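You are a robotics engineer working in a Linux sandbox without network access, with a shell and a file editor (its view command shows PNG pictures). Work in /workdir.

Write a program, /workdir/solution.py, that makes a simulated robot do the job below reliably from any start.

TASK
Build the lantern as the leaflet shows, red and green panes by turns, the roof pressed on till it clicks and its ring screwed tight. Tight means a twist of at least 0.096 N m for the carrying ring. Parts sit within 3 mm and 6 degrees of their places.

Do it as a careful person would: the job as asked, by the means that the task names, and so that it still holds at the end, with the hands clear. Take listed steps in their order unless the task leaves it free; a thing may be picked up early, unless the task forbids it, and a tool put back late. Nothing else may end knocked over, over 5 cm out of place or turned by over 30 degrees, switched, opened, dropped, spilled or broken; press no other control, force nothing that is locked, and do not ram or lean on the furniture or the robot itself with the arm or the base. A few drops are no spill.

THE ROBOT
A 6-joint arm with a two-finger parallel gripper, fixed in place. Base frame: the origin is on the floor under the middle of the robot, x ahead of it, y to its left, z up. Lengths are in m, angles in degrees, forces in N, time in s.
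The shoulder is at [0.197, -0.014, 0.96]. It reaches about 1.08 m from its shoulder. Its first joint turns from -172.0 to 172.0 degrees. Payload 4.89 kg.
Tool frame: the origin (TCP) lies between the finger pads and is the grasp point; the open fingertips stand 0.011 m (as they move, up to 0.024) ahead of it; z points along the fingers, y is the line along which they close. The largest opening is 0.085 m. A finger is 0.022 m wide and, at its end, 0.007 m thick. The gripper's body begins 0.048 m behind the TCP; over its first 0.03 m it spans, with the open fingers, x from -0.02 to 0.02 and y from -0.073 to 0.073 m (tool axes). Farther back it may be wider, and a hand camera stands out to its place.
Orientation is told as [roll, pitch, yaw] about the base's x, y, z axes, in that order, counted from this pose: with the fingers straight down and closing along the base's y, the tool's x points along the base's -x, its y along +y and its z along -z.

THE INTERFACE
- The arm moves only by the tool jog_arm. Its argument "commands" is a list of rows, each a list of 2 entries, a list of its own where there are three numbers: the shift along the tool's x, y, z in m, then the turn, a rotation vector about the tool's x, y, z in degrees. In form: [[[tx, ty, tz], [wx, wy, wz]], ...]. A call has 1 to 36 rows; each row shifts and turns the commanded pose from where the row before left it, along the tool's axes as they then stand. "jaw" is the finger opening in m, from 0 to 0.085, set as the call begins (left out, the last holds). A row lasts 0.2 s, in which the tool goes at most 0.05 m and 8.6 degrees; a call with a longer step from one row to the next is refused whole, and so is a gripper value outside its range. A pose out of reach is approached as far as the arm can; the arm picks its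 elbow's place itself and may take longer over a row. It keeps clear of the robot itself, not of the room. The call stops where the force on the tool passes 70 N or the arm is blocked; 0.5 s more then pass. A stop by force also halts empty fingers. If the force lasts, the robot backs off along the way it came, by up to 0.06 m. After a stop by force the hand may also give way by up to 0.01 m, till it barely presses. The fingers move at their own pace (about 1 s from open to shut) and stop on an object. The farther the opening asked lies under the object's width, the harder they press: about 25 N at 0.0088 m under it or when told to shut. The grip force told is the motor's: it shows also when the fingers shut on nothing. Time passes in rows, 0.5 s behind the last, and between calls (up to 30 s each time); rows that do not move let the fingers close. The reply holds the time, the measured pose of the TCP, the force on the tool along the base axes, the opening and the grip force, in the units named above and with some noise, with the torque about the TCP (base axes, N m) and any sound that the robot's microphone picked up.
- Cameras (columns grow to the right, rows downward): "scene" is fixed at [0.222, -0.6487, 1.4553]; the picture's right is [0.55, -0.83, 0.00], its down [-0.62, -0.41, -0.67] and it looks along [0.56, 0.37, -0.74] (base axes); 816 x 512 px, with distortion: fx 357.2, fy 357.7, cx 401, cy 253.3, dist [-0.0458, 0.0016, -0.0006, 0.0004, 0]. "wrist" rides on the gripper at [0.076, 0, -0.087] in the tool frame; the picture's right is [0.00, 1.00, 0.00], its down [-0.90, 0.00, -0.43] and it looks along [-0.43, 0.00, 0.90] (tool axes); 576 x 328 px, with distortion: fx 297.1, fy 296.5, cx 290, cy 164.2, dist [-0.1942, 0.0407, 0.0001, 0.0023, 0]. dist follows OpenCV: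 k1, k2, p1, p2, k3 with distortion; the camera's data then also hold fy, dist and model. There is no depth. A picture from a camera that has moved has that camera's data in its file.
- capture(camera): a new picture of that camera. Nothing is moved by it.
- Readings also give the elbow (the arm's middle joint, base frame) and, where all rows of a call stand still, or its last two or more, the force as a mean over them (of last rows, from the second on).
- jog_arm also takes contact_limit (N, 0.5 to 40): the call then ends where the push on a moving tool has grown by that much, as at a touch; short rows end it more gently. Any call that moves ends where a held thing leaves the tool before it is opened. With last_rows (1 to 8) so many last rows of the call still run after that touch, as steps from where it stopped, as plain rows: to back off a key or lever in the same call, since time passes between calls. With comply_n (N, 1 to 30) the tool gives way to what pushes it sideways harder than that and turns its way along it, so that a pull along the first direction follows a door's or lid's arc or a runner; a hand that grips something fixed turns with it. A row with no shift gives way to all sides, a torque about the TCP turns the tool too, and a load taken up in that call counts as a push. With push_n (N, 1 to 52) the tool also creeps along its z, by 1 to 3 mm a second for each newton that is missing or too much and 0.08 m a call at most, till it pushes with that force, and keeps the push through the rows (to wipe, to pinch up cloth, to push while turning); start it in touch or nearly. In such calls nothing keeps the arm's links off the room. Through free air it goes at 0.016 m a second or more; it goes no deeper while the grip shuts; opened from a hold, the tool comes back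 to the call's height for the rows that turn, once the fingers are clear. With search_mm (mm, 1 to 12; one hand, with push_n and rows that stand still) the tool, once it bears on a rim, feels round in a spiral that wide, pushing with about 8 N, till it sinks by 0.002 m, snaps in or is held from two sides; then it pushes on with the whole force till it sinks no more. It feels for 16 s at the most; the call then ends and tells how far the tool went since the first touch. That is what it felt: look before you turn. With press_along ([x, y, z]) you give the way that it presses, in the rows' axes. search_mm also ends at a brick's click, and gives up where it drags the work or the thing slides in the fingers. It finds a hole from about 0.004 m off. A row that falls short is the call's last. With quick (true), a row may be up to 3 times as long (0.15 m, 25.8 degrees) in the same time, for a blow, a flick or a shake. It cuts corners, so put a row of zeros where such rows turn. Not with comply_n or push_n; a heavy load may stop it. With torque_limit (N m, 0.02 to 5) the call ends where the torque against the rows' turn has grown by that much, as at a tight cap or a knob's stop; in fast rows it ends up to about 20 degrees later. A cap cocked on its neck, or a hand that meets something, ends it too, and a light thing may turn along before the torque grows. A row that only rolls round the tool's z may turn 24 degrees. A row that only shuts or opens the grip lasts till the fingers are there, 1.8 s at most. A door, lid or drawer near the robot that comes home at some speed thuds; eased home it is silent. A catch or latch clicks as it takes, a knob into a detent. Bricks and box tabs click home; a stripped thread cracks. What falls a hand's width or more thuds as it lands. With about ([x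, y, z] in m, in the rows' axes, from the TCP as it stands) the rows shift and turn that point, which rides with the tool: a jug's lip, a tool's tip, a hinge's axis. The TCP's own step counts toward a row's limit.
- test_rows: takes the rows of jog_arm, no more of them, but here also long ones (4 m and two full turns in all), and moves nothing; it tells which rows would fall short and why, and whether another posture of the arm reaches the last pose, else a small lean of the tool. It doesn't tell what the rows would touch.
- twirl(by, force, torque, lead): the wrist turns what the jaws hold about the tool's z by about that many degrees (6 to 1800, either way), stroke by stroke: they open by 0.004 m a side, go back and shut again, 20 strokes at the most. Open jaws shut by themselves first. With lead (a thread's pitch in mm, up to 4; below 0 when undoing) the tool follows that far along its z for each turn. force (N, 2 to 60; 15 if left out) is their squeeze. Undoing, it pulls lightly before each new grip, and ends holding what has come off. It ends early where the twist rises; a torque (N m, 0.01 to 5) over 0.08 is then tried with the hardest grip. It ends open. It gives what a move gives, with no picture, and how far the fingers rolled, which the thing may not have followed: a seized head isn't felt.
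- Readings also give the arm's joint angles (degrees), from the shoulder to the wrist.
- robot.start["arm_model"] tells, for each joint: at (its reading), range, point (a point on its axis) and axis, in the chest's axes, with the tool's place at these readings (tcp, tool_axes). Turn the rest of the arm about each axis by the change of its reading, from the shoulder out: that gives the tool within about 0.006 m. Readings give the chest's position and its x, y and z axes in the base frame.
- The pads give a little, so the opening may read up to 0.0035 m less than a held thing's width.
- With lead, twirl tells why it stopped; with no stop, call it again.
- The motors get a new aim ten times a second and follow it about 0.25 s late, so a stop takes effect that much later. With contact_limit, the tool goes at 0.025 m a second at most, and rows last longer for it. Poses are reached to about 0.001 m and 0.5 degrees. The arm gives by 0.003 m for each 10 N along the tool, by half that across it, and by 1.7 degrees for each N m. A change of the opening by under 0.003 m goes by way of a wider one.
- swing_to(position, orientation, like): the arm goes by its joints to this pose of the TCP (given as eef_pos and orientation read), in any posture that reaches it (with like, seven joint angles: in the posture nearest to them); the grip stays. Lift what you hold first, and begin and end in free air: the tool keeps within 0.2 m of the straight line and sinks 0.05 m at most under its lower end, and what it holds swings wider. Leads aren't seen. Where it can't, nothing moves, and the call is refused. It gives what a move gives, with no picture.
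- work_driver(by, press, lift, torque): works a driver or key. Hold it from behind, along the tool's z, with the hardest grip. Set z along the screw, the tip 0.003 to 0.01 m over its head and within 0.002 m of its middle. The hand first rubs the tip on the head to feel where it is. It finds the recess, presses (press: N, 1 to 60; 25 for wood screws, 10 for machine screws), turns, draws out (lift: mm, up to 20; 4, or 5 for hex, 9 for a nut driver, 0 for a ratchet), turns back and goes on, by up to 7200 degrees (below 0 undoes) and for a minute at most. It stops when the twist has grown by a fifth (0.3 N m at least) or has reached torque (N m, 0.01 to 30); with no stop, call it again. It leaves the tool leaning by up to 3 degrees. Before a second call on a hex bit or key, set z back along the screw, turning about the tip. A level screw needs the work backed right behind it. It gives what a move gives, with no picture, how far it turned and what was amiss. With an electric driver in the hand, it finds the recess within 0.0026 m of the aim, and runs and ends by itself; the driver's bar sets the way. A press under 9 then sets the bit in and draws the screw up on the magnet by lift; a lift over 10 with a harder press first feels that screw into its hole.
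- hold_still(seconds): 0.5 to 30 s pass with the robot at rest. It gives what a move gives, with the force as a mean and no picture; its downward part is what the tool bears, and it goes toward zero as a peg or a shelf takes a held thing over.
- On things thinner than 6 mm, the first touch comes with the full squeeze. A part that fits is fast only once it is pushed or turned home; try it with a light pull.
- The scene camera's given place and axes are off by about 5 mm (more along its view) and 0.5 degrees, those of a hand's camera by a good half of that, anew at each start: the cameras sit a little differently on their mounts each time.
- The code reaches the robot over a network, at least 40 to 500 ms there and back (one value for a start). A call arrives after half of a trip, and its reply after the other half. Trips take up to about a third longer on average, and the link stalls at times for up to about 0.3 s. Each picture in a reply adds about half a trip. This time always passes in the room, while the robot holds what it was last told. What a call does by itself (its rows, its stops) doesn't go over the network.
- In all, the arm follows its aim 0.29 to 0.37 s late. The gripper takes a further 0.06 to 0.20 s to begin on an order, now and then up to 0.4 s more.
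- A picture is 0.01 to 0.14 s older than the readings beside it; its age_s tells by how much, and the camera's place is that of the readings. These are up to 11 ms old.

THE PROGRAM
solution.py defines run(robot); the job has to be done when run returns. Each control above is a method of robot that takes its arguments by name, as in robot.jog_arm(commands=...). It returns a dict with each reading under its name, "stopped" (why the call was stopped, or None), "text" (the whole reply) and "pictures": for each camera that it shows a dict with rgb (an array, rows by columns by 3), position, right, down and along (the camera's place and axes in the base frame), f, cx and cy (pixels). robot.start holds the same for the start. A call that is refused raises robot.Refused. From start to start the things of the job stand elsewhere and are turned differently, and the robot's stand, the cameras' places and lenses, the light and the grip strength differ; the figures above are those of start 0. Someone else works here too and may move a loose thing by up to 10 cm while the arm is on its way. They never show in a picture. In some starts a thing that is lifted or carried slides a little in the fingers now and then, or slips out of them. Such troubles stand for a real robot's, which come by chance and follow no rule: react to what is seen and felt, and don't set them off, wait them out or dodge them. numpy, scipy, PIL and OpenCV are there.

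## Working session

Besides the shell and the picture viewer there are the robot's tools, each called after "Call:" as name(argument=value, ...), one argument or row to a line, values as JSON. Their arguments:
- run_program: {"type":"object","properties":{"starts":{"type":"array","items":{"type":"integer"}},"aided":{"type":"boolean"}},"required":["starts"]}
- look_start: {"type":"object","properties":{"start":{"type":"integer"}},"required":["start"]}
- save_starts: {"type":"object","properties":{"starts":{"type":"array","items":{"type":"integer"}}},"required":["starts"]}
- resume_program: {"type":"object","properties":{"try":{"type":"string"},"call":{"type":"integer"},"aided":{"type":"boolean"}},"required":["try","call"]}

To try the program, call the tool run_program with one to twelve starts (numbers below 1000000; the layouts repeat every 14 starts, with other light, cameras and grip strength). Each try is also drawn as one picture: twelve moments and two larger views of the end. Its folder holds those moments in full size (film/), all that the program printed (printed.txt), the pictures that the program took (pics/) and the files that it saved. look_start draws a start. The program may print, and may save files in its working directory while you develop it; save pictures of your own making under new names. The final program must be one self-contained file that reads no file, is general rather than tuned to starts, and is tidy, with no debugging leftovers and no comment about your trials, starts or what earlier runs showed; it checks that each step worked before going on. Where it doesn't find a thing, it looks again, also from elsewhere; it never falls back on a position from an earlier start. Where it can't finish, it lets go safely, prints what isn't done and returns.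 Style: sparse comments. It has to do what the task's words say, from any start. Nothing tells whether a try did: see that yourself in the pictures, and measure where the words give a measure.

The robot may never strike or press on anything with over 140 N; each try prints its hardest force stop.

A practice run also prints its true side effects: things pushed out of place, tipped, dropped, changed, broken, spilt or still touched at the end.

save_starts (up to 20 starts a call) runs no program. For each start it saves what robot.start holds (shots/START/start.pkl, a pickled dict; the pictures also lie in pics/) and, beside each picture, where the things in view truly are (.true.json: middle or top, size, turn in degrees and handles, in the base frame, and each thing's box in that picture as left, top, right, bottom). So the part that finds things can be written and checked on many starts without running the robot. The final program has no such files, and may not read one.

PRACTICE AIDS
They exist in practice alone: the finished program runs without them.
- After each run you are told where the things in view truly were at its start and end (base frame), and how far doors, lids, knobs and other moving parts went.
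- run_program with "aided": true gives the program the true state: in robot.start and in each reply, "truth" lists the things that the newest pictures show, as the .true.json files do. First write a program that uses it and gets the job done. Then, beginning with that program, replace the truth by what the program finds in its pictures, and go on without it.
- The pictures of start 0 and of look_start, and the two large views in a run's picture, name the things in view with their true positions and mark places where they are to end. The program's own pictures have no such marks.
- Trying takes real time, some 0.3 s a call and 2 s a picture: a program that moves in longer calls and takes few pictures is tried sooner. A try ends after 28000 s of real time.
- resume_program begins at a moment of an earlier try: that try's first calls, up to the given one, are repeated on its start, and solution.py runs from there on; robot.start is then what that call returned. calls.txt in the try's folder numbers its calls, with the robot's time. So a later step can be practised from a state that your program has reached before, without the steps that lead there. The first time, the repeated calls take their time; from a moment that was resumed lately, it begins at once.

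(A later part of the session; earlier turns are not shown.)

```bash
cd /workdir && ls && cat src/p5_steps.py
```

```text
dev
pics
runs
shots
solution.py
src
start0
v


# The leaflet's steps: the part, its place in the base, the turns that suit it, the height of the rim that it passes.
STEPS = ([("cup", pose(UP * FLOOR), SIDES + 90, PEG_TOP), ("tea", pose(UP * TEA_SEAT), SIDES + 90, FLOOR + CUP_HEIGHT)]
         + [(kind, standing(towards(angle) * CHANNEL + UP * height, angle + 90), (0, 180), POST_TOP)
            for kind, height, angles in (("red", FLOOR, SIDES[::2]), ("green", FLOOR, SIDES[1::2]),
                                         ("band", FLOOR + PANE_HEIGHT, SIDES)) for angle in angles]
         + [("roof", pose(UP * ROOF_SEAT), SIDES, POST_TOP),
            ("ring", pose(UP * RING_START), np.arange(0, 360, 10), ROOF_SEAT + STUD_TOP)])
PECKS = [(0, 0, 0)] * 3 + [(0, 1.5, 0), (0, -1.5, 0), (0, 0, 0), (1.5, 0, 0), (-1.5, 0, 0)]
# The rounds of a search: the turn of a sweep over the table, if any, the slant of the close views, the score to reach.
SEARCHES = [(None, 38, 0.35), (None, 20, 0.3), (0, 32, 0.3), (9, 42, 0.26), (-9, 24, 0.26), (None, 28, 0.22)]
WIDE_REACHES = (16, 12, 8, 5, 3, 2, 2)
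TIGHT = 0.15


class Job:
    def __init__(self, robot):
        self.arm, self.bench = Arm(robot), Bench()
        self.held, self.searches = None, 0

    # Looking

    def look(self):
        shot = self.arm.look()
        if self.held:
            shot.seen *= 1 - shot.silhouette(placed(shot.tool @ self.held.hold, self.held.shape), 6)
        return shot

    def sweep(self, shift):
        """Pictures of the whole table."""
        shots = []
        for distance, lean, angles in ((590, 0, (-66, -44, -22, 0)), (760, 6, (-6, -24, -42, -60))):
            for angle in np.add(angles, shift):
                self.arm.travel(tool_pose(polar(distance, angle, 1130), angle, lean), 1130, None if self.held else 85)
                shots.append(self.look())
        return shots

    def views(self, target, distance, angles, least_height):
        """Pictures of a place from several sides, each given as a turn and a slant."""
        shots, leaflet = [], self.bench.table.leaflet_fence()
        for turn, slant in angles:
            for share in (1, 0.7, 0.4, 0):
                goal = view_pose(target, distance, bearing(target) + turn * share, slant)
                goal = within_reach(backed(goal, max(least_height - at(goal)[2], 0)))
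                if (Posture(goal).stretch < STRETCH + 2 and abs(Posture(goal).roll) < ROLL_LIMIT
                        and clearance(goal, hand_balls(85), leaflet) > 3):
                    self.arm.travel(goal, self.safe_height() + 10, None if self.held else 85)
                    break
            shots.append(self.look())
        return shots

    def survey(self):
        for shift in (0, 9, -9):
            shots = self.sweep(shift)
            self.arm.eye.mount, self.arm.eye.wood = np.eye(4), wood_colour(shots)
            missing = self.bench.take_stock(shots)
            if not missing:
                return shots
        raise Trouble("could not find the " + missing)

    def seek_base(self):
        for shift in (0, 9, -9):
            if self.bench.base in self.bench.refresh(self.sweep(shift), self.held):
                return
        raise Trouble("could not find the base")

    def measure_base(self, calibrate=False):
        """Close views of the base; they also tell how the camera sits on its mount."""
        base, eye = self.bench.base, self.arm.eye
        angles = ((-130, 25), (-60, 45), (0, 20), (60, 45), (130, 25))[::1 if calibrate else 2]
        for _ in range(3):
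            shots, mount = self.views(base.place + UP * 60, 230, angles, self.safe_height() + 10), eye.mount
            frame, support = refine(shots, base.shape, base.frame, (10, 10, 10 * calibrate, 0, 0, 20),
                                    reaches=WIDE_REACHES, blockers=base.blockers, calibrate=calibrate)
            if support.min() > 0.3 and support.mean() > 0.5:
                base.frame = frame
                return
            eye.mount = mount
            self.seek_base()
        raise Trouble("could not measure the base")

    def base_stayed(self, shot):
        base = copy(self.bench.base)
        found = self.bench.fit(base, [shot], (5, 3, 2, 2), 2.0, 0.22)
        before = self.bench.base.frame
        return found and length(base.place - at(before)) + length(turn_between(before, base.frame)) < 0.9

    def find(self, thing):
        """Looks for a part that fell or was moved: round its last place, then over the whole table."""
        bench, searched, best = self.bench, [], (0.0, None)
        for shift, slant, enough in SEARCHES:
            centre = thing.place
            if shift is not None:
                shots = self.sweep(shift)
                bench.refresh(shots, thing)
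                plain, frame = bench.locate(thing, shots, bench.table.grid, searched)
                centre = at(frame) if plain > 0.15 else centre
            self.searches += 1
            angles = [(turn + (0, 18, -18)[self.searches % 3], slant) for turn in (-125, -45, 45, 125)]
            searched.append(np.r_[centre[:2], bench.table.z + 15])
            shots = self.views(searched[-1], 220, angles, self.safe_height() - 20)
            best = max(best, bench.locate(thing, shots, Grid(centre, 140, 2.5)), key=lambda result: result[0])
            if best[0] > enough:
                return bench.rest(thing, best[1])
        raise Trouble("could not find the " + NAMES[thing.kind])

    def sight(self, thing):
        """Checks, from just above it, that a standing part is where it was; False if it is far off."""
        shot, before = self.look(), thing.frame
        if thing.kind in SHEETS:
            frame, plain = sight_sheet(shot, before, SHEETS[thing.kind], COLOURS[thing.kind], across=9, along=12)
            if plain < 0.4:
                raise Lost("it isn't where it stood")
            x, y, _ = at(inverse(before) @ frame)
            if thing.rack:
                change = pose(before[:3, 1] * y)
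                thing.rack.frame = change @ thing.rack.frame
                self.bench.carry_along(thing.rack, change)
            thing.frame = before @ pose((x, y, 0))
        elif not self.bench.fit(thing, [shot], WIDE_REACHES):
            raise Lost("it isn't where it stood")
        return length(thing.place - at(before)) < 8

    def sheet_shows(self, sheet):
        """Whether the sheet under the hand is in its channel: a pane shows its top edge, a band hides that edge."""
        if sheet.kind == "band":
            return sight_sheet(self.look(), raised(sheet.frame, -PANE_HEIGHT), PANE_HEIGHT, "glass", 2.5, 3)[1] < 0.4
        return sight_sheet(self.look(), sheet.frame, PANE_HEIGHT, COLOURS[sheet.kind], 2.5, 3)[1] > 0.6

    def check_hold(self, shot):
        """Measures how the held part has slid in the fingers; returns how far."""
        thing = self.held
        frame, colour = shot.tool @ thing.hold, COLOURS[thing.kind]
        if thing.kind in SHEETS:
            found, plain = sight_sheet(shot, frame, SHEETS[thing.kind], colour, along=6, down=16)
            seen = plain > 0.2
        else:
            found, support = max((refine([shot], thing.shape, raised(frame, -drop), (1, 1, 3, 0, 0, 0), colour,
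                                         (5, 3, 2, 2)) for drop in range(0, 17, 4)), key=lambda fit: fit[1][0])
            seen = support[0] > 0.3
        shift = at(inverse(frame) @ found) * seen
        thing.hold = thing.hold @ pose(np.sign(shift) * np.maximum(abs(shift) - 0.8, 0))
        return length(shift)

    # Handling

    def safe_height(self):
        """The TCP's height at which the fingers and what they hold pass over everything."""
        top = max(part[:, 2].max() for part in self.bench.base.parts())
        return top + 25 + (max(length(at(self.held.hold)), 24) if self.held else 24)

    def rise(self, least=0):
        self.arm.move(raised(self.arm.tool, max(self.safe_height() - at(self.arm.tool)[2], least)), 25)

    def close_on(self, grasp):
        """From the hover to the grasp, by touch, and shuts the fingers."""
        arm, slack = self.arm, 6 if grasp.width == STEM_WIDTH else max(1.6, grasp.width / 16)
        if not arm.move(backed(grasp.tool, 22), 8, contact_limit=8):
            arm.settle(backed(grasp.tool, 22), tolerance=0.6, tries=3)
            arm.feel(grasp.tool[:3, 2], [(22, 3)], 5)
        # What lies flat leaves the tips little to hold: they start low, and rise while they shut on a rack's edge.
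        for rise in [0] if grasp.regular else [-1.5, -0.3, 0.9, 2.1]:
            if length(at(arm.tool) - at(grasp.tool)) > 4:
                break
            arm.settle(raised(grasp.tool, rise), tolerance=0.7, tries=3 if grasp.regular else 1)
            excess = arm.grip() - grasp.width
            if abs(excess) < slack:
                return True
            arm.release(grasp.opening)
            if excess < 0:
                break
        arm.move(backed(grasp.tool, HOVER), 15)
        return False

    def grip(self, thing, sighted=True):
        for _ in range(4):
            grasp, before = self.bench.any_grasp(thing), thing.frame
            if not grasp:
                raise Lost("there is no way to grip the " + NAMES[thing.kind])
            self.arm.travel(backed(grasp.tool, HOVER), self.safe_height(), grasp.opening)
            if not (sighted and grasp.regular) or self.sight(thing):
                break
        tool = thing.frame @ inverse(before) @ grasp.tool
        thing.tried.append(tool)
        if not self.close_on(grasp._replace(tool=tool)):
            raise Lost("the fingers didn't find it")
        if thing.kind in ("cup", "tea") and thing.upright:
            thing.frame = standing(thing.place, yaw_of(tool))
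        # The pads centre the part and turn it to themselves; they don't take up the hand's other errors.
        miss = at(inverse(self.arm.tool) @ tool) * (1, 0, 1)
        turn = turn_between(self.arm.tool, tool) * (0, 1, thing.kind == "roof")
        if thing.rack:
            self.bench.slots.append(copy(thing))
        thing.hold, thing.rack = pose(miss, turn) @ inverse(tool) @ thing.frame, None
        self.arm.holding, thing.grasp, self.held = self.arm.opening, grasp, thing

    def pick(self, thing):
        self.grip(thing)
        self.arm.move(raised(self.arm.tool, 20), 5)

    def let_go(self):
        thing, self.held = self.held, None
        thing.frame = self.arm.tool @ thing.hold
        self.arm.release(self.arm.opening + 10)

    def put_into_slot(self):
        """Puts the held sheet into an empty slot, where it can't topple. False if there is none that takes it."""
        sheet = self.held
        slot = self.bench.empty_slot(sheet)
        if not slot:
            return False
        self.arm.travel(raised(slot.frame @ inverse(sheet.hold), 30), self.safe_height())
        self.check_hold(self.arm.look())
        if not self.lower_into(slot.frame, RACK_HEIGHT - SLOT_FLOOR):
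            return False
        self.let_go()
        sheet.frame, sheet.rack = slot.frame, slot.rack
        self.arm.move(backed(self.arm.tool, HOVER), 10)
        return True

    def set_down(self, avoid=NO_OBSTACLES):
        thing = self.held
        if thing.kind in SHEETS and thing.grasp.regular and self.put_into_slot():
            return
        seat = self.bench.resting_place(thing, avoid)
        if seat is None:
            raise Trouble("there is no room to set the %s down" % NAMES[thing.kind])
        self.arm.travel(raised(seat @ inverse(thing.hold), 22), self.safe_height())
        self.arm.settle(raised(seat @ inverse(thing.hold), 22), tolerance=1, tries=3)
        self.arm.feel(-UP, [(10, 3), (18, 1.5)], 3)
        self.let_go()
        thing.frame = seat
        self.arm.move(backed(self.arm.tool, HOVER), 10)
        if not thing.upright:
            self.find(thing)

    def set_aside(self, thing, avoid):
        try:
            self.pick(thing)
            self.set_down(avoid)
        except Lost:
            self.recover(thing)

    def clear_way(self, thing):
        """Sets aside any loose part that keeps the hand from this one."""
        bench = self.bench
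        others = [other for other in bench.loose if other.kind not in SHEETS and other is not thing]
        for other in sorted(others, key=lambda t: length(t.place - thing.place)) * 2:
            if bench.any_grasp(thing):
                return
            grasp = bench.plan(thing, other)
            if grasp and bench.any_grasp(other):
                self.set_aside(other, bench.lane(grasp))

    def take(self, thing):
        """Ends with the part upright in an upright hand, after setting it down nearer if need be."""
        self.clear_way(thing)
        for _ in range(5):
            self.pick(thing)
            if thing.grasp.regular and lean_of(self.arm.tool) < 2:
                return
            self.set_down()
        raise Lost("the %s stays out of reach" % NAMES[thing.kind])

    def recover(self, thing, seat=None):
        """Looks for a lost part. One that fell right over its seat, or over where it stood, is first tried there."""
        if self.held:
            before = thing.frame
            self.let_go()
            guided = thing.kind not in SHEETS or thing.place[2] < self.bench.table.z + POST_TOP - 2
            if seat is not None and guided and length(thing.place[:2] - seat[:2]) < 3:
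                thing.frame = standing(seat, yaw_of(thing.frame))
                return
            guided = thing.kind not in SHEETS or thing.place[2] < at(before)[2] + 22
            if guided and tilt_of(before) < 1.5 and length(thing.place[:2] - at(before)[:2]) < 6:
                thing.frame = before
                return
        self.find(thing)

    def drag_base(self, goal):
        arm, base = self.arm, self.bench.base
        before, way = base.frame, np.r_[goal - base.place[:2], 0]
        grasp = self.bench.base_grasp(way)
        arm.travel(backed(grasp.tool, HOVER), self.safe_height(), grasp.opening)
        if not self.bench.fit(base, [self.look()]):
            return self.seek_base()
        grasp = grasp._replace(tool=base.frame @ inverse(before) @ grasp.tool)
        if length(base.place - at(before)) < 8 and self.close_on(grasp):
            start = at(arm.tool)
            arm.feel(way / length(way), [(length(way), 5)], 15)
            base.frame = pose((at(arm.tool) - start) * (1, 1, 0)) @ base.frame
            arm.release(grasp.width + 13)
            arm.move(backed(arm.tool, HOVER), 15)
            if not self.bench.fit(base, [self.look()], WIDE_REACHES):
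                self.seek_base()

    def place_base(self):
        """Slides the base to where the hand gets at it and at the parts. True if anything had to be moved."""
        bench = self.bench
        for attempt in range(10):
            lanes = bench.lanes()
            if bench.good_sites(bench.base.place) and not len(lanes):
                return attempt > 0
            small = [thing for thing in bench.loose if thing.kind in ("cup", "tea", "ring") and bench.plan(thing)]
            path = bench.choose_site(lanes, *small)
            first = [thing for thing in small if bench.must_go_first(thing, path)]
            if not first:
                self.drag_base(path[-1])
                continue
            track = np.c_[path, np.tile((BASE_RADIUS + 10, 0), (len(path), 1))]
            self.set_aside(min(first, key=lambda t: radius(t.place)), np.vstack([lanes, track]))
        raise Trouble("could not bring the base within reach")

    def lower_into(self, seat, entry):
        """Lowers the held part to its seat, past a rim that lies so much higher. True if it came to rest there."""
        arm, thing = self.arm, self.held

        def left():
            return at(arm.tool @ thing.hold)[2] - at(seat)[2]

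        arm.settle(raised(seat @ inverse(thing.hold), entry + 9), length(at(thing.hold)))
        if thing.kind == "ring":
            # The thread jerks the ring down as it takes; in a hard grip that would unlatch the roof.
            arm.ease_grip(4.5)
        quick = max(entry - 12, 0)
        met = arm.feel(-UP, [(15, 2), (quick, 5), (entry - quick + 1, 2)], 2 if thing.kind == "ring" else 4)
        if thing.kind in SHEETS:
            if left() > entry - 2.5:
                self.check_hold(arm.look())
            if abs(left() - entry) < 2.5:
                arm.jog([STILL] * 3, push_n=6, search_mm=3, press_along=list(-UP @ arm.tool[:3, :3]))
            if 1.5 < left() < entry - 1:
                met = arm.feel(-UP, [(left() + 7, 3)], 7)
        if thing.kind == "ring":
            seated = left() > -5
        else:
            beside = thing.kind in SHEETS and abs(at(inverse(seat) @ arm.tool @ thing.hold)[1]) > 3.2
            seated = (left() < min(entry / 2, 9) and not beside) or (thing.kind == "roof" and arm.latched)
        if met and seated:
            return True
        arm.move(raised(arm.tool, entry + 9 - left()), 5)
        arm.grip()
        return False

    def deliver(self, local, turns, entry):
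        """Brings the held part into its place. False if it is badly held or doesn't go in, or the base is too far."""
        arm, thing, base = self.arm, self.held, self.bench.base
        for measured in range(3):
            if thing.kind not in SHEETS:
                self.rise()
                if self.check_hold(arm.look()) > 4 and thing.kind == "ring":
                    return False
            seat = min((base.frame @ local @ standing((0, 0, 0), turn) for turn in turns),
                       key=lambda frame: abs(Posture(frame @ inverse(thing.hold)).roll))
            arm.travel(raised(seat @ inverse(thing.hold), entry + 20), self.safe_height())
            shot = None if thing.kind in ("roof", "ring") else self.look()
            if thing.kind in SHEETS:
                self.check_hold(shot)
            if shot is None or measured == 2 or self.base_stayed(shot):
                return self.lower_into(seat, entry)
            self.measure_base()
            if not self.bench.good_sites(base.place):
                return False

    def install(self, kind, local, turns, rim):
        """Takes the nearest part of that kind to its place in the base, and gets it back if it is lost."""
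        arm, bench = self.arm, self.bench
        things = sorted((t for t in bench.loose if t.kind == kind), key=lambda t: radius(t.place))
        pecks = cycle(PECKS)
        for _ in range(16):
            # A part that ought to be in its place already is checked there by touch.
            there = [t for t in things if t.upright and length(t.place - at(bench.base.frame @ local)) < 3.5]
            thing = there[0] if there else next(filter(bench.any_grasp, things), things[0])
            try:
                if there:
                    self.grip(thing, sighted=False)
                    if not arm.feel(-UP, [(9, 1.5)], 4):
                        continue
                else:
                    if self.place_base():
                        self.measure_base()
                    self.take(thing)
                    if not self.deliver(local @ pose(next(pecks)), turns, rim - at(local)[2]):
                        self.set_down()
                        if kind in SHEETS and not thing.rack:
                            self.find(thing)
                        self.measure_base()
                        continue
                if kind == "roof":
                    self.press_roof()
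                if kind == "ring":
                    self.screw_ring()
                else:
                    self.let_go()
            except Lost:
                self.recover(thing, at(bench.base.frame @ local))
                continue
            self.rise(40)
            thing.frame = standing(at(bench.base.frame @ local), yaw_of(thing.frame))
            if there or kind not in SHEETS or self.sheet_shows(thing):
                return bench.add(thing)
        raise Trouble("could not fit the " + NAMES[kind])

    # The roof and its ring

    def press_roof(self):
        """Presses the held roof on till it clicks, in the end with a wiggle."""
        wiggle = [[(0, 0, 0), (0, 0, turn)] for turn in (2, 2, -2, -2, -2, -2, 2, 2)]
        for force, rows in ((12, [STILL] * 6), (18, [STILL] * 6), (18, wiggle), (28, wiggle)):
            if not self.arm.latched:
                self.arm.jog(rows, push_n=force)
        if not self.arm.latched:
            raise Trouble("the roof doesn't click")

    def keep_roof_latched(self):
        """If the roof's catch has let go, reaches past the ring for the roof's neck and presses it on."""
        arm, before = self.arm, self.arm.tool
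        height, behind, _, width = GRIPS["roof"]
        if arm.latched:
            return
        arm.release(46)
        arm.settle(raised(before, self.bench.base.place[2] + ROOF_SEAT + height - behind + fingertip(width)
                          - at(before)[2]), tries=3)
        arm.grip()
        self.press_roof()
        arm.release(46)
        arm.settle(before, tries=3)

    def mean_twist(self, count=6):
        twists = []
        for _ in range(count):
            self.arm.jog([STILL])
            twists.append(self.arm.twist)
        return np.mean(twists)

    def tighten(self):
        """Turns the ring on with the hardest grip, leaning on the roof. True once the twist is enough."""
        if self.arm.grip() < GRIPS["ring"][3] / 2:
            raise Lost("the ring isn't on its stud")
        for _ in range(24):
            if self.mean_twist() > TIGHT:
                return True
            self.arm.jog([[(0, 0, 0), (0, 0, 0.75)]] * 2, push_n=10)
        return False

    def screw_ring(self):
        """Runs the ring down by half turns with fingers that barely close on it, then tightens it."""
        arm, ring, (height, behind, _, width) = self.arm, self.held, GRIPS["ring"]
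        centre = np.r_[at(arm.tool)[:2], self.bench.base.place[2] + RING_START + height - behind + fingertip(width)]
        ring.frame, self.held = arm.tool @ ring.hold, None
        for stroke in range(1, 17):
            self.keep_roof_latched()
            if Posture(arm.tool).roll > 20:
                arm.release(46)
                arm.jog([[(0, 0, 0), (0, 0, -22.5)]] * 8)
                arm.settle(tool_pose(centre - UP * RING_PITCH * min(stroke / 2, 4), yaw_of(arm.tool)), tries=3)
            arm.release(9)
            if "thud" in arm.heard:
                raise Lost("the ring fell off")
            rows = [[(0, 0, 0), (0, 0, 6)]] * round((90 - Posture(arm.tool).roll) / 6)
            if (arm.jog(rows, torque_limit=0.06) or stroke > 13) and self.tighten():
                arm.release(46)
                return self.keep_roof_latched()
        raise Trouble("the ring doesn't get tight")

    def build(self):
        overview = self.survey()
        self.place_base()
        self.measure_base(calibrate=True)
        self.bench.refit(overview)
        for step in STEPS:
            self.install(*step)
        self.rise(60)

    def give_up(self):
        """Sets down what the hand holds and takes the hand away."""
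        if self.held:
            try:
                self.set_down()
            except Lost:
                pass
            except Trouble:
                self.arm.holding = False
                self.arm.feel(-UP, [(250, 4)], 4)
        self.arm.release(self.arm.opening + 12)
        self.arm.move(raised(self.arm.tool, 100), 15)


def run(robot):
    job = Job(robot)
    try:
        job.build()
    except (Trouble, robot.Refused) as trouble:
        left = [NAMES[step[0]] for step in STEPS[len(job.bench.built):]]
        print("Stopped: %s. Not fitted: %s." % (trouble, ", ".join(left)))
        job.give_up()
```

```bash
cd /workdir && cat dev/x_ring.py && cat dev/sh.sh dev/seq.sh dev/rings.py && ls runs | tail -30
```

```text
# roof and ring only; the ring is first gripped too high (as after a slide), then once set beside its stud
_X = {'high': False, 'off': False}
_grip0, _close0, _lower = Job.grip, Job.close_on, Job.lower_into
del STEPS[2:-2]
def _grip2(self, thing, sighted=True):
    high = thing.kind == 'ring' and not _X['high']
    if high:
        _X['high'] = True; h = 6 + abs(self.bench.base.place[0] * 100) % 9
        Job.close_on = lambda s, g: _close0(s, g._replace(tool=raised(g.tool, h)))
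    _grip0(self, thing, sighted); Job.close_on = _close0
    if high: thing.hold = thing.hold @ pose(UP * h); _log('DROP slide', h)
def _lower2(self, seat, entry):
    if self.held.kind == 'ring' and not _X['off']:
        _X['off'] = True; _log('DROP off stud')
        seat = pose(towards(abs(self.bench.base.place[1] * 1000) % 360) * 4.5) @ seat
    return _lower(self, seat, entry)
Job.grip, Job.lower_into = _grip2, _lower2
#!/bin/bash
f=/workdir/runs/$1/log.txt
flt() { grep -v -E "\*\* +\{'hardest|as much as was asked \{'hardest" $f; }
if [ "$2" = "" ]; then flt | grep -E "\*\*|!|END|>seek|>drag|>set_down|Trace|Error|File|Stopped|>install|rest |locate|DROP|SKIP|close_on.*False|lower_into  -> False|TRUTH.*tilt ([1-9][0-9]|[3-9])" | grep -v -E "!take|!install|!deliver|!grip|!close_on|!lower|!set_down|'snap'|slipped out|Lost it isn't where it stood$^" | sed -E 's/ t0\.[0-9]>/>/g; s/>install ([a-z]*).*/>\1/; s/ +/ /g; s/stopped in row//; s/locate.*-> /locate /; s/rest .*None/rest/; s/close_on.*->/close_on/; s/\.[0-9]+ #/ #/; s/; the fingers.*//' | cut -c1-130 | awk '{ if ($3 ~ /^>(cup|tea|red|green|band|roof|ring)$/) printf "%s@%d ", $3, $1; else printf "\n%s\n", $0 }' | grep -v '^$' | head -${N:-30}
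else flt | awk -v a=$2 -v b=${3:-1e9} '$1>=a && $1<=b' | grep -v -E ">sight|sight  ->" | sed 's/ t0\.[0-9]>/>/g; s/sight_sheet .*-> (/sheet (/; s/settle .*None/settle/; s/feel .*->/feel/; s/locate.*-> /locate /; s/rest .*None/rest/; s/  */ /g' | cut -c1-150 | head -${N:-45}; fi
#!/bin/bash
for d in "$@"; do echo "== $d"; grep -E "DROP|SKIP|sheet_shows|>find|>install|>drag|close_on.*False|[ ]!" /workdir/runs/$d/log.txt | grep -v -E '!take|!deliver|shows.*True' | sed -E 's/ +/ /g; s/>install ([a-z]*).*/>\1/; s/sheet_shows .*->/shows/; s/close_on.*->/close_on/; s/^ ?([0-9]+)\.[0-9] #[0-9]+/\1/; s/<.*//; s/@.*//; s/!grip Lost the fingers.*//; s/there is //' | awk 'NF>1' | tr '\n' ';' | cut -c1-${W:-1700}; echo; done
import re,glob,sys
for p in sys.argv[1:]:
  out=[]
  for f in sorted(glob.glob(f'/workdir/runs/{p}*/log.txt')):
    s=open(f).read(); i=s.find('>install ring')
    if i<0: continue
    for seg in s[i:].split('>deliver')[1:]:
        m=re.search(r'>lower_into <([-\d.]+) ([-\d.]+) ([-\d.]+)',seg); e=re.search(r'feel .*-> (\w+) <([-\d.]+) ([-\d.]+) ([-\d.]+)',seg)
        if not(m and e): continue
        fits=[(float(a),float(z)-4*k) for k,(a,z) in enumerate(re.findall(r'refine <[^>]*> \[([\d.]+)\] d<[-\d.]+ [-\d.]+ ([-\d.]+)',seg[:m.start()])[:5])]
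        sl=max(fits)[1] if fits else 0
        out.append('%s:%.1f(%.0f)%s%s'%(f.split('start')[1].split('/')[0],float(e.group(4))-float(m.group(3))-40,sl,'' if e.group(1)=='True' else 'free',' THUD' if 'thud' in seg[:seg.find('>tighten')] else ''))
  print(p,' '.join(out))
035_start12
035_start13
035_start2
035_start4
035_start8
035_start9
036_start1
036_start11
036_start3
036_start5
036_start8
036_start9
037_start136
037_start137
037_start138
037_start139
037_start140
037_start141
037_start142
037_start143
037_start144
037_start145
037_start146
037_start147
038_start0
038_start11
038_start12
038_start5
038_start6
038_start9
```

```bash
cd /workdir && cat src/p3_arm.py; dev/seq.sh 038_start0 038_start5 038_start6 038_start9 038_start11 038_start12
```

```text
# The arm's links.
PAN_AXIS, UPPER_ARM, FOREARM, SIDESTEP, WRIST, HAND = np.array([60.0, 0.0, 960.0]), 425, 392, 134, 100, 242
STRETCH, ROLL_LIMIT, SITE_RADIUS = 812, 170, 828
STILL = [[0, 0, 0], [0, 0, 0]]


def radius(place):
    return length(np.asarray(place)[..., :2] - PAN_AXIS[:2])


def bearing(place):
    return heading(np.asarray(place)[:2] - PAN_AXIS[:2])


def polar(distance, angle, z):
    return PAN_AXIS * (1, 1, 0) + towards(angle) * distance + UP * z


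class Posture:
    """How the arm stands for a pose of the tool."""

    def __init__(self, tool):
        x, z = tool[:3, 0], tool[:3, 2]
        wrist = at(tool) - HAND * z
        self.pan = bearing(wrist) - np.degrees(np.arcsin(SIDESTEP / max(radius(wrist), SIDESTEP)))
        side = towards(self.pan + 90)
        ahead = np.cross(z, side) / length(np.cross(z, side))
        self.roll = np.degrees(np.arctan2(-x @ np.cross(z, ahead), -x @ ahead))
        self.chain = [at(tool) - 150 * z, wrist, wrist - WRIST * ahead, wrist - WRIST * ahead - SIDESTEP * side]
        self.stretch = length(self.chain[-1] - PAN_AXIS)
        self.possible = self.stretch < STRETCH and abs(self.roll) < ROLL_LIMIT

    def balls(self):
        """The wrist and the forearm as balls: x, y, z, radius."""
        way = (self.chain[-1] - PAN_AXIS) / self.stretch
        along = min((UPPER_ARM ** 2 - FOREARM ** 2 + self.stretch ** 2) / (2 * self.stretch), UPPER_ARM)
        upward = np.cross(way, towards(self.pan + 90))
        chain = self.chain + [PAN_AXIS + way * along + upward * np.sqrt(UPPER_ARM ** 2 - along ** 2)]
        centres = np.vstack([np.linspace(a, b, int(length(b - a) / 25) + 2) for a, b in zip(chain, chain[1:])])
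        housing = self.chain[-1] - np.outer((0, 20), towards(self.pan + 90))
        return np.vstack([np.c_[centres, np.full(len(centres), 48.0)], np.c_[housing, np.full(2, 66.0)]])


@lru_cache(maxsize=64)
def hand_balls(opening):
    """The fingers, the gripper's body and the camera as balls in the tool's frame."""
    points = []
    for part in finger_shape(opening):
        for side in part.reshape(2, -1, 3):
            points += [np.linspace(a, b, int(length(b - a) / 6) + 1, endpoint=False)
                       for a, b in zip(side, np.roll(side, -1, 0))]
    points = np.vstack(points)
    points = np.vstack([points[points[:, 0] > 0] * (share, 1, 1) for share in (-1, -0.5, 0, 0.5, 1)])
    body = [(0, 0, -70, 22), (0, 0, -125, 55), (76, 0, -87, 34), (50, 0, -115, 28)]
    collar = [(*(towards(angle) * 40 - UP * 94), 17) for angle in range(0, 360, 24)]
    return np.vstack([np.c_[points, np.ones(len(points))], body, collar])


def columns(parts):
    """Upright cylinders around the parts: x, y, radius, top."""
    return np.array([[*p[:, :2].mean(0), length(p[:, :2] - p[:, :2].mean(0)).max(), p[:, 2].max()] for p in parts])


def all_balls(tool, hand):
    return np.vstack([np.c_[apply(tool, hand[:, :3]), hand[:, 3]], Posture(tool).balls()])


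def lowest(tool, hand, arm=False):
    balls = all_balls(tool, hand) if arm else np.c_[apply(tool, hand[:, :3]), hand[:, 3]]
    return (balls[:, 2] - balls[:, 3]).min()


def clearance(tool, hand, obstacles, ample=15.0):
    """The least gap between the obstacles and the hand or the arm, up to an ample one."""
    gaps = [ample]
    balls = all_balls(tool, hand)
    for group in (balls[balls[:, 3] <= 1], balls[balls[:, 3] > 1]):
        middle = group[:, :2].mean(0)
        span = (length(group[:, :2] - middle) + group[:, 3]).max() + ample
        near = obstacles[(length(obstacles[:, :2] - middle) - obstacles[:, 2] < span)
                         & (obstacles[:, 3] > (group[:, 2] - group[:, 3]).min() - ample)]
        aside = length(group[:, None, :2] - near[:, :2]) - near[:, 2]
        above = group[:, 2:3] - near[:, 3]
        gap = np.where((aside > 0) & (above > 0), np.hypot(aside, above), np.maximum(aside, above))
        gaps.append((gap - group[:, 3:]).min(initial=ample))
    return min(gaps)


def within_reach(tool):
    """The pose, leaned outward as little as the arm needs."""
    axis = towards(bearing(at(tool)) - 90)
    for lean in np.arange(0, 40, 0.5):
        leaned = pose(at(tool), axis * lean) @ pose(-at(tool)) @ tool
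        if Posture(leaned).stretch < STRETCH + 1:
            return leaned
    return tool


def waypoints(start, goal, step):
    """Poses along a straight line, with the hand turning the way that its last joint allows."""
    def numbers(tool):
        axis = np.cross(-UP, tool[:3, 2])
        swing = axis * np.degrees(np.arctan2(length(axis), -tool[2, 2])) / max(length(axis), 1e-9)
        posture = Posture(tool)
        return np.r_[at(tool), swing, wrap(yaw_of(pose(turn=-swing) @ tool), near=posture.pan - posture.roll)]

    first, last = numbers(start), numbers(goal)
    change = last - first
    count = int(np.ceil(max(length(change[:3]) / step, (length(change[3:6]) + abs(change[6])) / 7, 0.01)))
    return [within_reach(pose(v[:3], v[3:6]) @ tool_pose((0, 0, 0), v[6]))
            for v in np.linspace(first, last, count + 1)[1:]]


class Arm:
    def __init__(self, robot):
        self.robot, self.eye = robot, Eye()
        self.holding = self.latched = False
        self.read(robot.start)

    def read(self, reply):
        turn = Rotation.from_euler("xyz", reply["orientation"], degrees=True).as_rotvec()
        self.tool = pose(np.array(reply["eef_pos"]) * 1000, np.degrees(turn)) @ pose(turn=(0, 180, 0))
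        self.opening, self.squeeze = reply["gripper_width"] * 1000, reply["grasp_force"]
        self.force = np.array(reply.get("mean force", reply["ft_force"]), float)
        self.twist = -np.array(reply["wrist_torque"], float) @ self.tool[:3, 2]
        self.stopped = reply.get("stopped") or ""
        if "leant on" in reply["text"]:
            self.stopped += " the arm leant on something"
        self.listen(reply)

    def listen(self, reply):
        """The roof's catch snaps as it takes and pops as it lets go."""
        self.heard = str(reply.get("heard"))
        if "snap" in self.heard or "pop" in self.heard:
            self.latched = self.heard.rfind("snap") > self.heard.rfind("pop")

    def look(self):
        reply = self.robot.capture(camera="wrist")
        self.listen(reply)
        return Shot(reply["pictures"]["wrist"], self.tool, self.opening, self.eye)

    def jog(self, rows, opening=None, **options):
        """Runs rows given in mm and degrees. True if something stopped them."""
        if opening is not None:
            options["jaw"] = float(np.clip(opening, 0, 85)) / 1000
        for first in range(0, len(rows), 36):
            commands = [[[float(v) / 1000 for v in shift], [float(v) for v in turn]]
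                        for shift, turn in rows[first:first + 36]]
            self.read(self.robot.jog_arm(commands=commands, **options))
            if self.holding and (self.opening < self.holding - 1.5 or "left the tool" in self.stopped):
                self.holding = False
                raise Lost("it slipped out of the fingers")
            if self.stopped:
                return True
        return False

    def follow(self, frames, **options):
        rows = []
        for before, after in zip([self.tool] + frames, frames):
            shift, turn = at(inverse(before) @ after), turn_between(before, after)
            count = int(max(length(shift) / 49, length(turn) / 8.5)) + 1
            rows += [[pose(turn=-turn * k / count)[:3, :3] @ shift / count, turn / count] for k in range(count)]
        return self.jog(rows, **options)

    def move(self, goal, step=40, **options):
        return self.follow(waypoints(self.tool, goal, step), **options)

    def travel(self, goal, height, opening=None):
        """Up to that height, across, and down to the goal."""
        height = max(height, min(at(self.tool)[2], at(goal)[2]))
        frames, start = [], self.tool
        for stop in (raised(start, max(height - at(start)[2], 0)), raised(goal, max(height - at(goal)[2], 0)), goal):
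            if length(at(stop) - at(start)) + length(turn_between(start, stop)) > 1:
                frames += waypoints(start, stop, 30 if self.holding else 42)
                frames.append(frames[-1])
                start = stop
        if self.follow(frames or [goal], opening=opening):
            raise Trouble("the arm was stopped on its way: " + self.stopped)

    def settle(self, goal, ahead=20.0, tolerance=0.45, tries=6):
        """Brings the point so far ahead of the TCP onto that of the goal, by the arm's own readings."""
        point = np.array([0, 0, ahead])
        if length(at(goal) - at(self.tool)) > 3:
            self.move(goal, 15)
        for _ in range(tries):
            miss, turn = apply(goal, point) - apply(self.tool, point), turn_between(self.tool, goal)
            turn = 0.7 * turn * (length(turn) > 0.45)
            if length(miss[:2]) < tolerance and abs(miss[2]) < min(1.2, 0.3 + tolerance) and not turn.any():
                break
            self.jog([[0.7 * miss @ self.tool[:3, :3] - np.cross(np.radians(turn), point), turn], STILL])

    def feel(self, way, stages, limit):
        """Goes along a way in stages of (distance, step), past light rubbing. True if it met something."""
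        origin, ends = at(self.tool), np.cumsum([distance for distance, _ in stages])
        for _ in range(8):
            before = gone = (at(self.tool) - origin) @ way
            rows = []
            while gone < ends[-1] - 0.2:
                step = min(stages[np.searchsorted(ends, gone + 0.1)][1], ends[-1] - gone)
                rows.append([way @ self.tool[:3, :3] * step, (0, 0, 0)])
                gone += step
            if not self.jog(rows, contact_limit=limit):
                return False
            if (at(self.tool) - origin) @ way - before < 0.8:
                break
        return True

    def grip(self):
        self.jog([STILL] * 3, opening=0)
        return self.opening

    def ease_grip(self, squeeze):
        """From the full grip on a thin part down to that squeeze."""
        self.jog([STILL] * 3, opening=self.opening * (1 - squeeze / max(self.squeeze, 2 * squeeze)))

    def release(self, opening):
        self.holding = False
        self.jog([STILL] * 2, opening=opening)
== 038_start0
44 >cup;73 >tea;101 >roof;128 >ring;144 DROP slide 11.861528652181732;201 DROP off stud;409 !tighten Lost the ring isn't on its stud;409 !screw_ring Lost the ring isn't on its stud;409 >find ring;635 !find Trouble could not find the carrying ring;635 !recover Trouble could not find the carrying ring;635 !install Trouble could not find the carrying ring;

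== 038_start5
65 >drag_base [ 813.93 -303.58];108 >cup;149 >tea;217 >roof;252 >ring;271 DROP slide 14.537898504495388;332 DROP off stud;340 !screw_ring Lost the ring fell off;340 >find ring;590 !find Trouble could not find the carrying ring;590 !recover Trouble could not find the carrying ring;590 !install Trouble could not find the carrying ring;

== 038_start6
42 >cup;104 >tea;154 >roof;182 >ring;198 DROP slide 7.4388375102425925;253 DROP off stud;266 !grip Lost it slipped out of the fingers;266 !lower_into Lost it slipped out of the fingers;267 >find ring;493 !find Trouble could not find the carrying ring;493 !recover Trouble could not find the carrying ring;493 !install Trouble could not find the carrying ring;

== 038_start9
44 >cup;103 >tea;133 >roof;166 >ring;177 DROP slide 6.9859178445040016;236 DROP off stud;245 !screw_ring Lost the ring fell off;245 >find ring;476 !find Trouble could not find the carrying ring;476 !recover Trouble could not find the carrying ring;476 !install Trouble could not find the carrying ring;

== 038_start11
143 >cup;187 >tea;255 >roof;293 >ring;309 DROP slide 9.314338815675;375 DROP off stud;

== 038_start12
97 >cup;127 >tea;154 >roof;190 >ring;204 DROP slide 11.038930350361625;262 DROP off stud;276 !screw_ring Lost the ring fell off;276 >find ring;517 !find Trouble could not find the carrying ring;517 !recover Trouble could not find the carrying ring;517 !install Trouble could not find the carrying ring;
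```

```bash
cd /workdir && cat dev/wrap.py | head -90
```

```text
# ---- development logging ----
import pickle as _pk, time as _tm, traceback as _tb
_JT = open('joints.txt', 'w', buffering=1); _LOG = open('log.txt', 'w', buffering=1); _S = {'n': 0, 'd': 0, 't': 0, 'calls': -1, 'truth': {}}
np.set_printoptions(precision=2, suppress=True, linewidth=220)
def _f(v):
    if isinstance(v, Thing): return '%s@%s' % (v.kind, _f(v.frame))
    if isinstance(v, np.ndarray) and v.shape == (4, 4): return '<%.1f %.1f %.1f y%.1f t%.1f>' % (*at(v), yaw_of(v), np.degrees(np.arccos(min(abs(v[2, 2]), 1))))
    if isinstance(v, np.ndarray): return str(v) if v.size < 13 else '..'
    if isinstance(v, (float, np.floating)): return '%.2f' % v
    if isinstance(v, (tuple, list)): return '(' + ','.join(_f(x) for x in v) + ')' if len(v) < 5 else '..'
    if isinstance(v, (int, str, bool, type(None), np.integer, np.bool_)): return str(v)
    return '.'
def _log(*a): print('%6.1f #%d' % (_S['t'], _S['calls']), ' ' * _S['d'] + ' '.join(map(str, a)), file=_LOG)
def _trace(owner, name, enter=False, extra=None):
    fn = owner[name] if isinstance(owner, dict) else getattr(owner, name)
    def w(*a, **k):
        args = ','.join(_f(x) for x in a if _f(x) != '.')
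        if enter: _log('>' + name, args)
        _S['d'] += 1
        try: r = fn(*a, **k)
        except Exception as e:
            _S['d'] -= 1; _log('!' + name, type(e).__name__, e); raise
        _S['d'] -= 1
        if not enter or r is not None: _log(name, args if not enter else '', '->', _f(r), extra(a, r) if extra else '')
        return r
    if isinstance(owner, dict): owner[name] = w
    else: setattr(owner, name, w)
_refine = refine
def refine(*a, **k):
    r = _refine(*a, **k)
    if not _S.get('quiet'): _log('refine', _f(r[0]), r[1], 'd' + _f(inverse(a[2]) @ r[0]))
    return r
_locate = locate
def locate(*a):
    _S['quiet'] = 1
    _pk.dump(dict(kind=a[0], n=_S['n'], count=len(a[1]), z=a[2].z, centre=a[3].place([a[3].count / 2] * 2), known=a[4], searched=a[5] if len(a) > 5 else ()), open('loc_%03d.pkl' % _S['n'], 'wb'))
    try: return _locate(*a)
    finally: _S['quiet'] = 0
_trace(globals(), 'sight_sheet', extra=lambda a, r: 'd' + _f(at(inverse(a[1]) @ r[0])))
for _n in 'survey seek_base measure_base find sight grip set_down drag_base lower_into deliver install press_roof screw_ring tighten give_up recover'.split(): _trace(Job, _n, enter=True)
for _n in 'base_stayed mean_twist close_on sheet_shows'.split(): _trace(Job, _n)
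for _n in 'detect locate resting_place choose_site'.split(): _trace(Bench, _n)
_trace(Bench, 'rest', extra=lambda a, r: _f(a[1]) + ' mid' + _f(np.vstack(a[1].parts()).mean(0)))
_trace(Job, 'let_go', extra=lambda a, r: 'F' + _f(a[0].arm.force))
_trace(Arm, 'feel', extra=lambda a, r: _f(a[0].tool) + ' F' + _f(a[0].force)); _trace(Arm, 'grip')
_trace(Arm, 'settle', extra=lambda a, r: 'miss' + _f(apply(a[1], (0, 0, a[2] if len(a) > 2 else 20)) - apply(a[0].tool, (0, 0, a[2] if len(a) > 2 else 20))))
_read = Arm.read
def _read2(self, reply):
    _read(self, reply); _S['rep'] = reply; _S['t'] = reply['time']; _S['calls'] += 1
    odd = {k: v for k, v in reply.items() if k not in ('stopped', 'text', 'time', 'eef_pos', 'orientation', 'ft_force', 'wrist_torque', 'gripper_width', 'grasp_force', 'joint angles', 'elbow', "joints allow a turn about the tool's z of", 'chest position', 'chest axes', 'truth', 'pictures', 'mean force', 'arm_model') and not k.startswith('stopped') and 'so far' not in k}
    if odd or (self.stopped and 'as much as was asked' not in self.stopped): _log('**', self.stopped.split('; the comm')[0], odd, _f(self.tool), 'w%.1f' % self.opening)
    _JT.write('%.1f #%d %s %s w%.1f F%s T%s %s\n' % (_S['t'], _S['calls'], _f(self.tool), reply['joint angles'], self.opening, reply.get('mean force', reply['ft_force']), reply['wrist_torque'], self.stopped[:60]))
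    if abs(reply['joint angles'][6] - Posture(self.tool).roll) > 3: _log('** roll', reply['joint angles'], Posture(self.tool).roll)
Arm.read = _read2
def _truth(ts):
    for t in ts:
        n = t['name']; c = np.array(t['centre']) * 1000; sheet = 'pane' in n or 'band' in n
        old = _S['truth'].setdefault(n, [])
        if not sheet: del old[:-1]
        if not any(length(c - o) < 1.8 and abs(t['tilt'] - ot) < 3 for o, ot in old):
            if not sheet or t['tilt'] > 2 or not any(abs(c[2] - z) < 1.1 for z in (779, 762)): _log('TRUTH', n, c, 'yaw', t['yaw'], 'tilt', t['tilt'])
            old.append((c, t['tilt']))
_run = run
def run(robot):
    class R:
        Refused = robot.Refused; start = robot.start
        def __getattr__(self, n): return getattr(robot, n)
        def capture(self, **k):
            rep = robot.capture(**k); d = dict(rep['pictures'][k['camera']])
            _truth(rep.get('truth') or []); _S['calls'] += 1; out = rep; rep = {**_S['rep'], **rep}
            Rm = Rotation.from_euler('xyz', rep['orientation'], degrees=True).as_matrix() @ np.diag([-1., 1, -1])
            d.update(p=np.array(rep['eef_pos']), R=Rm, rep={a: b for a, b in rep.items() if a != 'pictures'}, mount=_S['eye'].mount, wood=_S['eye'].wood)
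            _pk.dump(d, open('snap_%03d_x.pkl' % _S['n'], 'wb')); _log('snap', _S['n']); _S['n'] += 1
            return out
    _init = Eye.__init__
    def _i(self): _init(self); _S['eye'] = self
    Eye.__init__ = _i
    t0 = _tm.time()
    try: _run(R())
    except Exception: _tb.print_exc(); _log(_tb.format_exc())
    _log('END real %.0f s, cpu %.0f' % (_tm.time() - t0, _tm.process_time()), 'mount', _f(at(_S['eye'].mount)))
```

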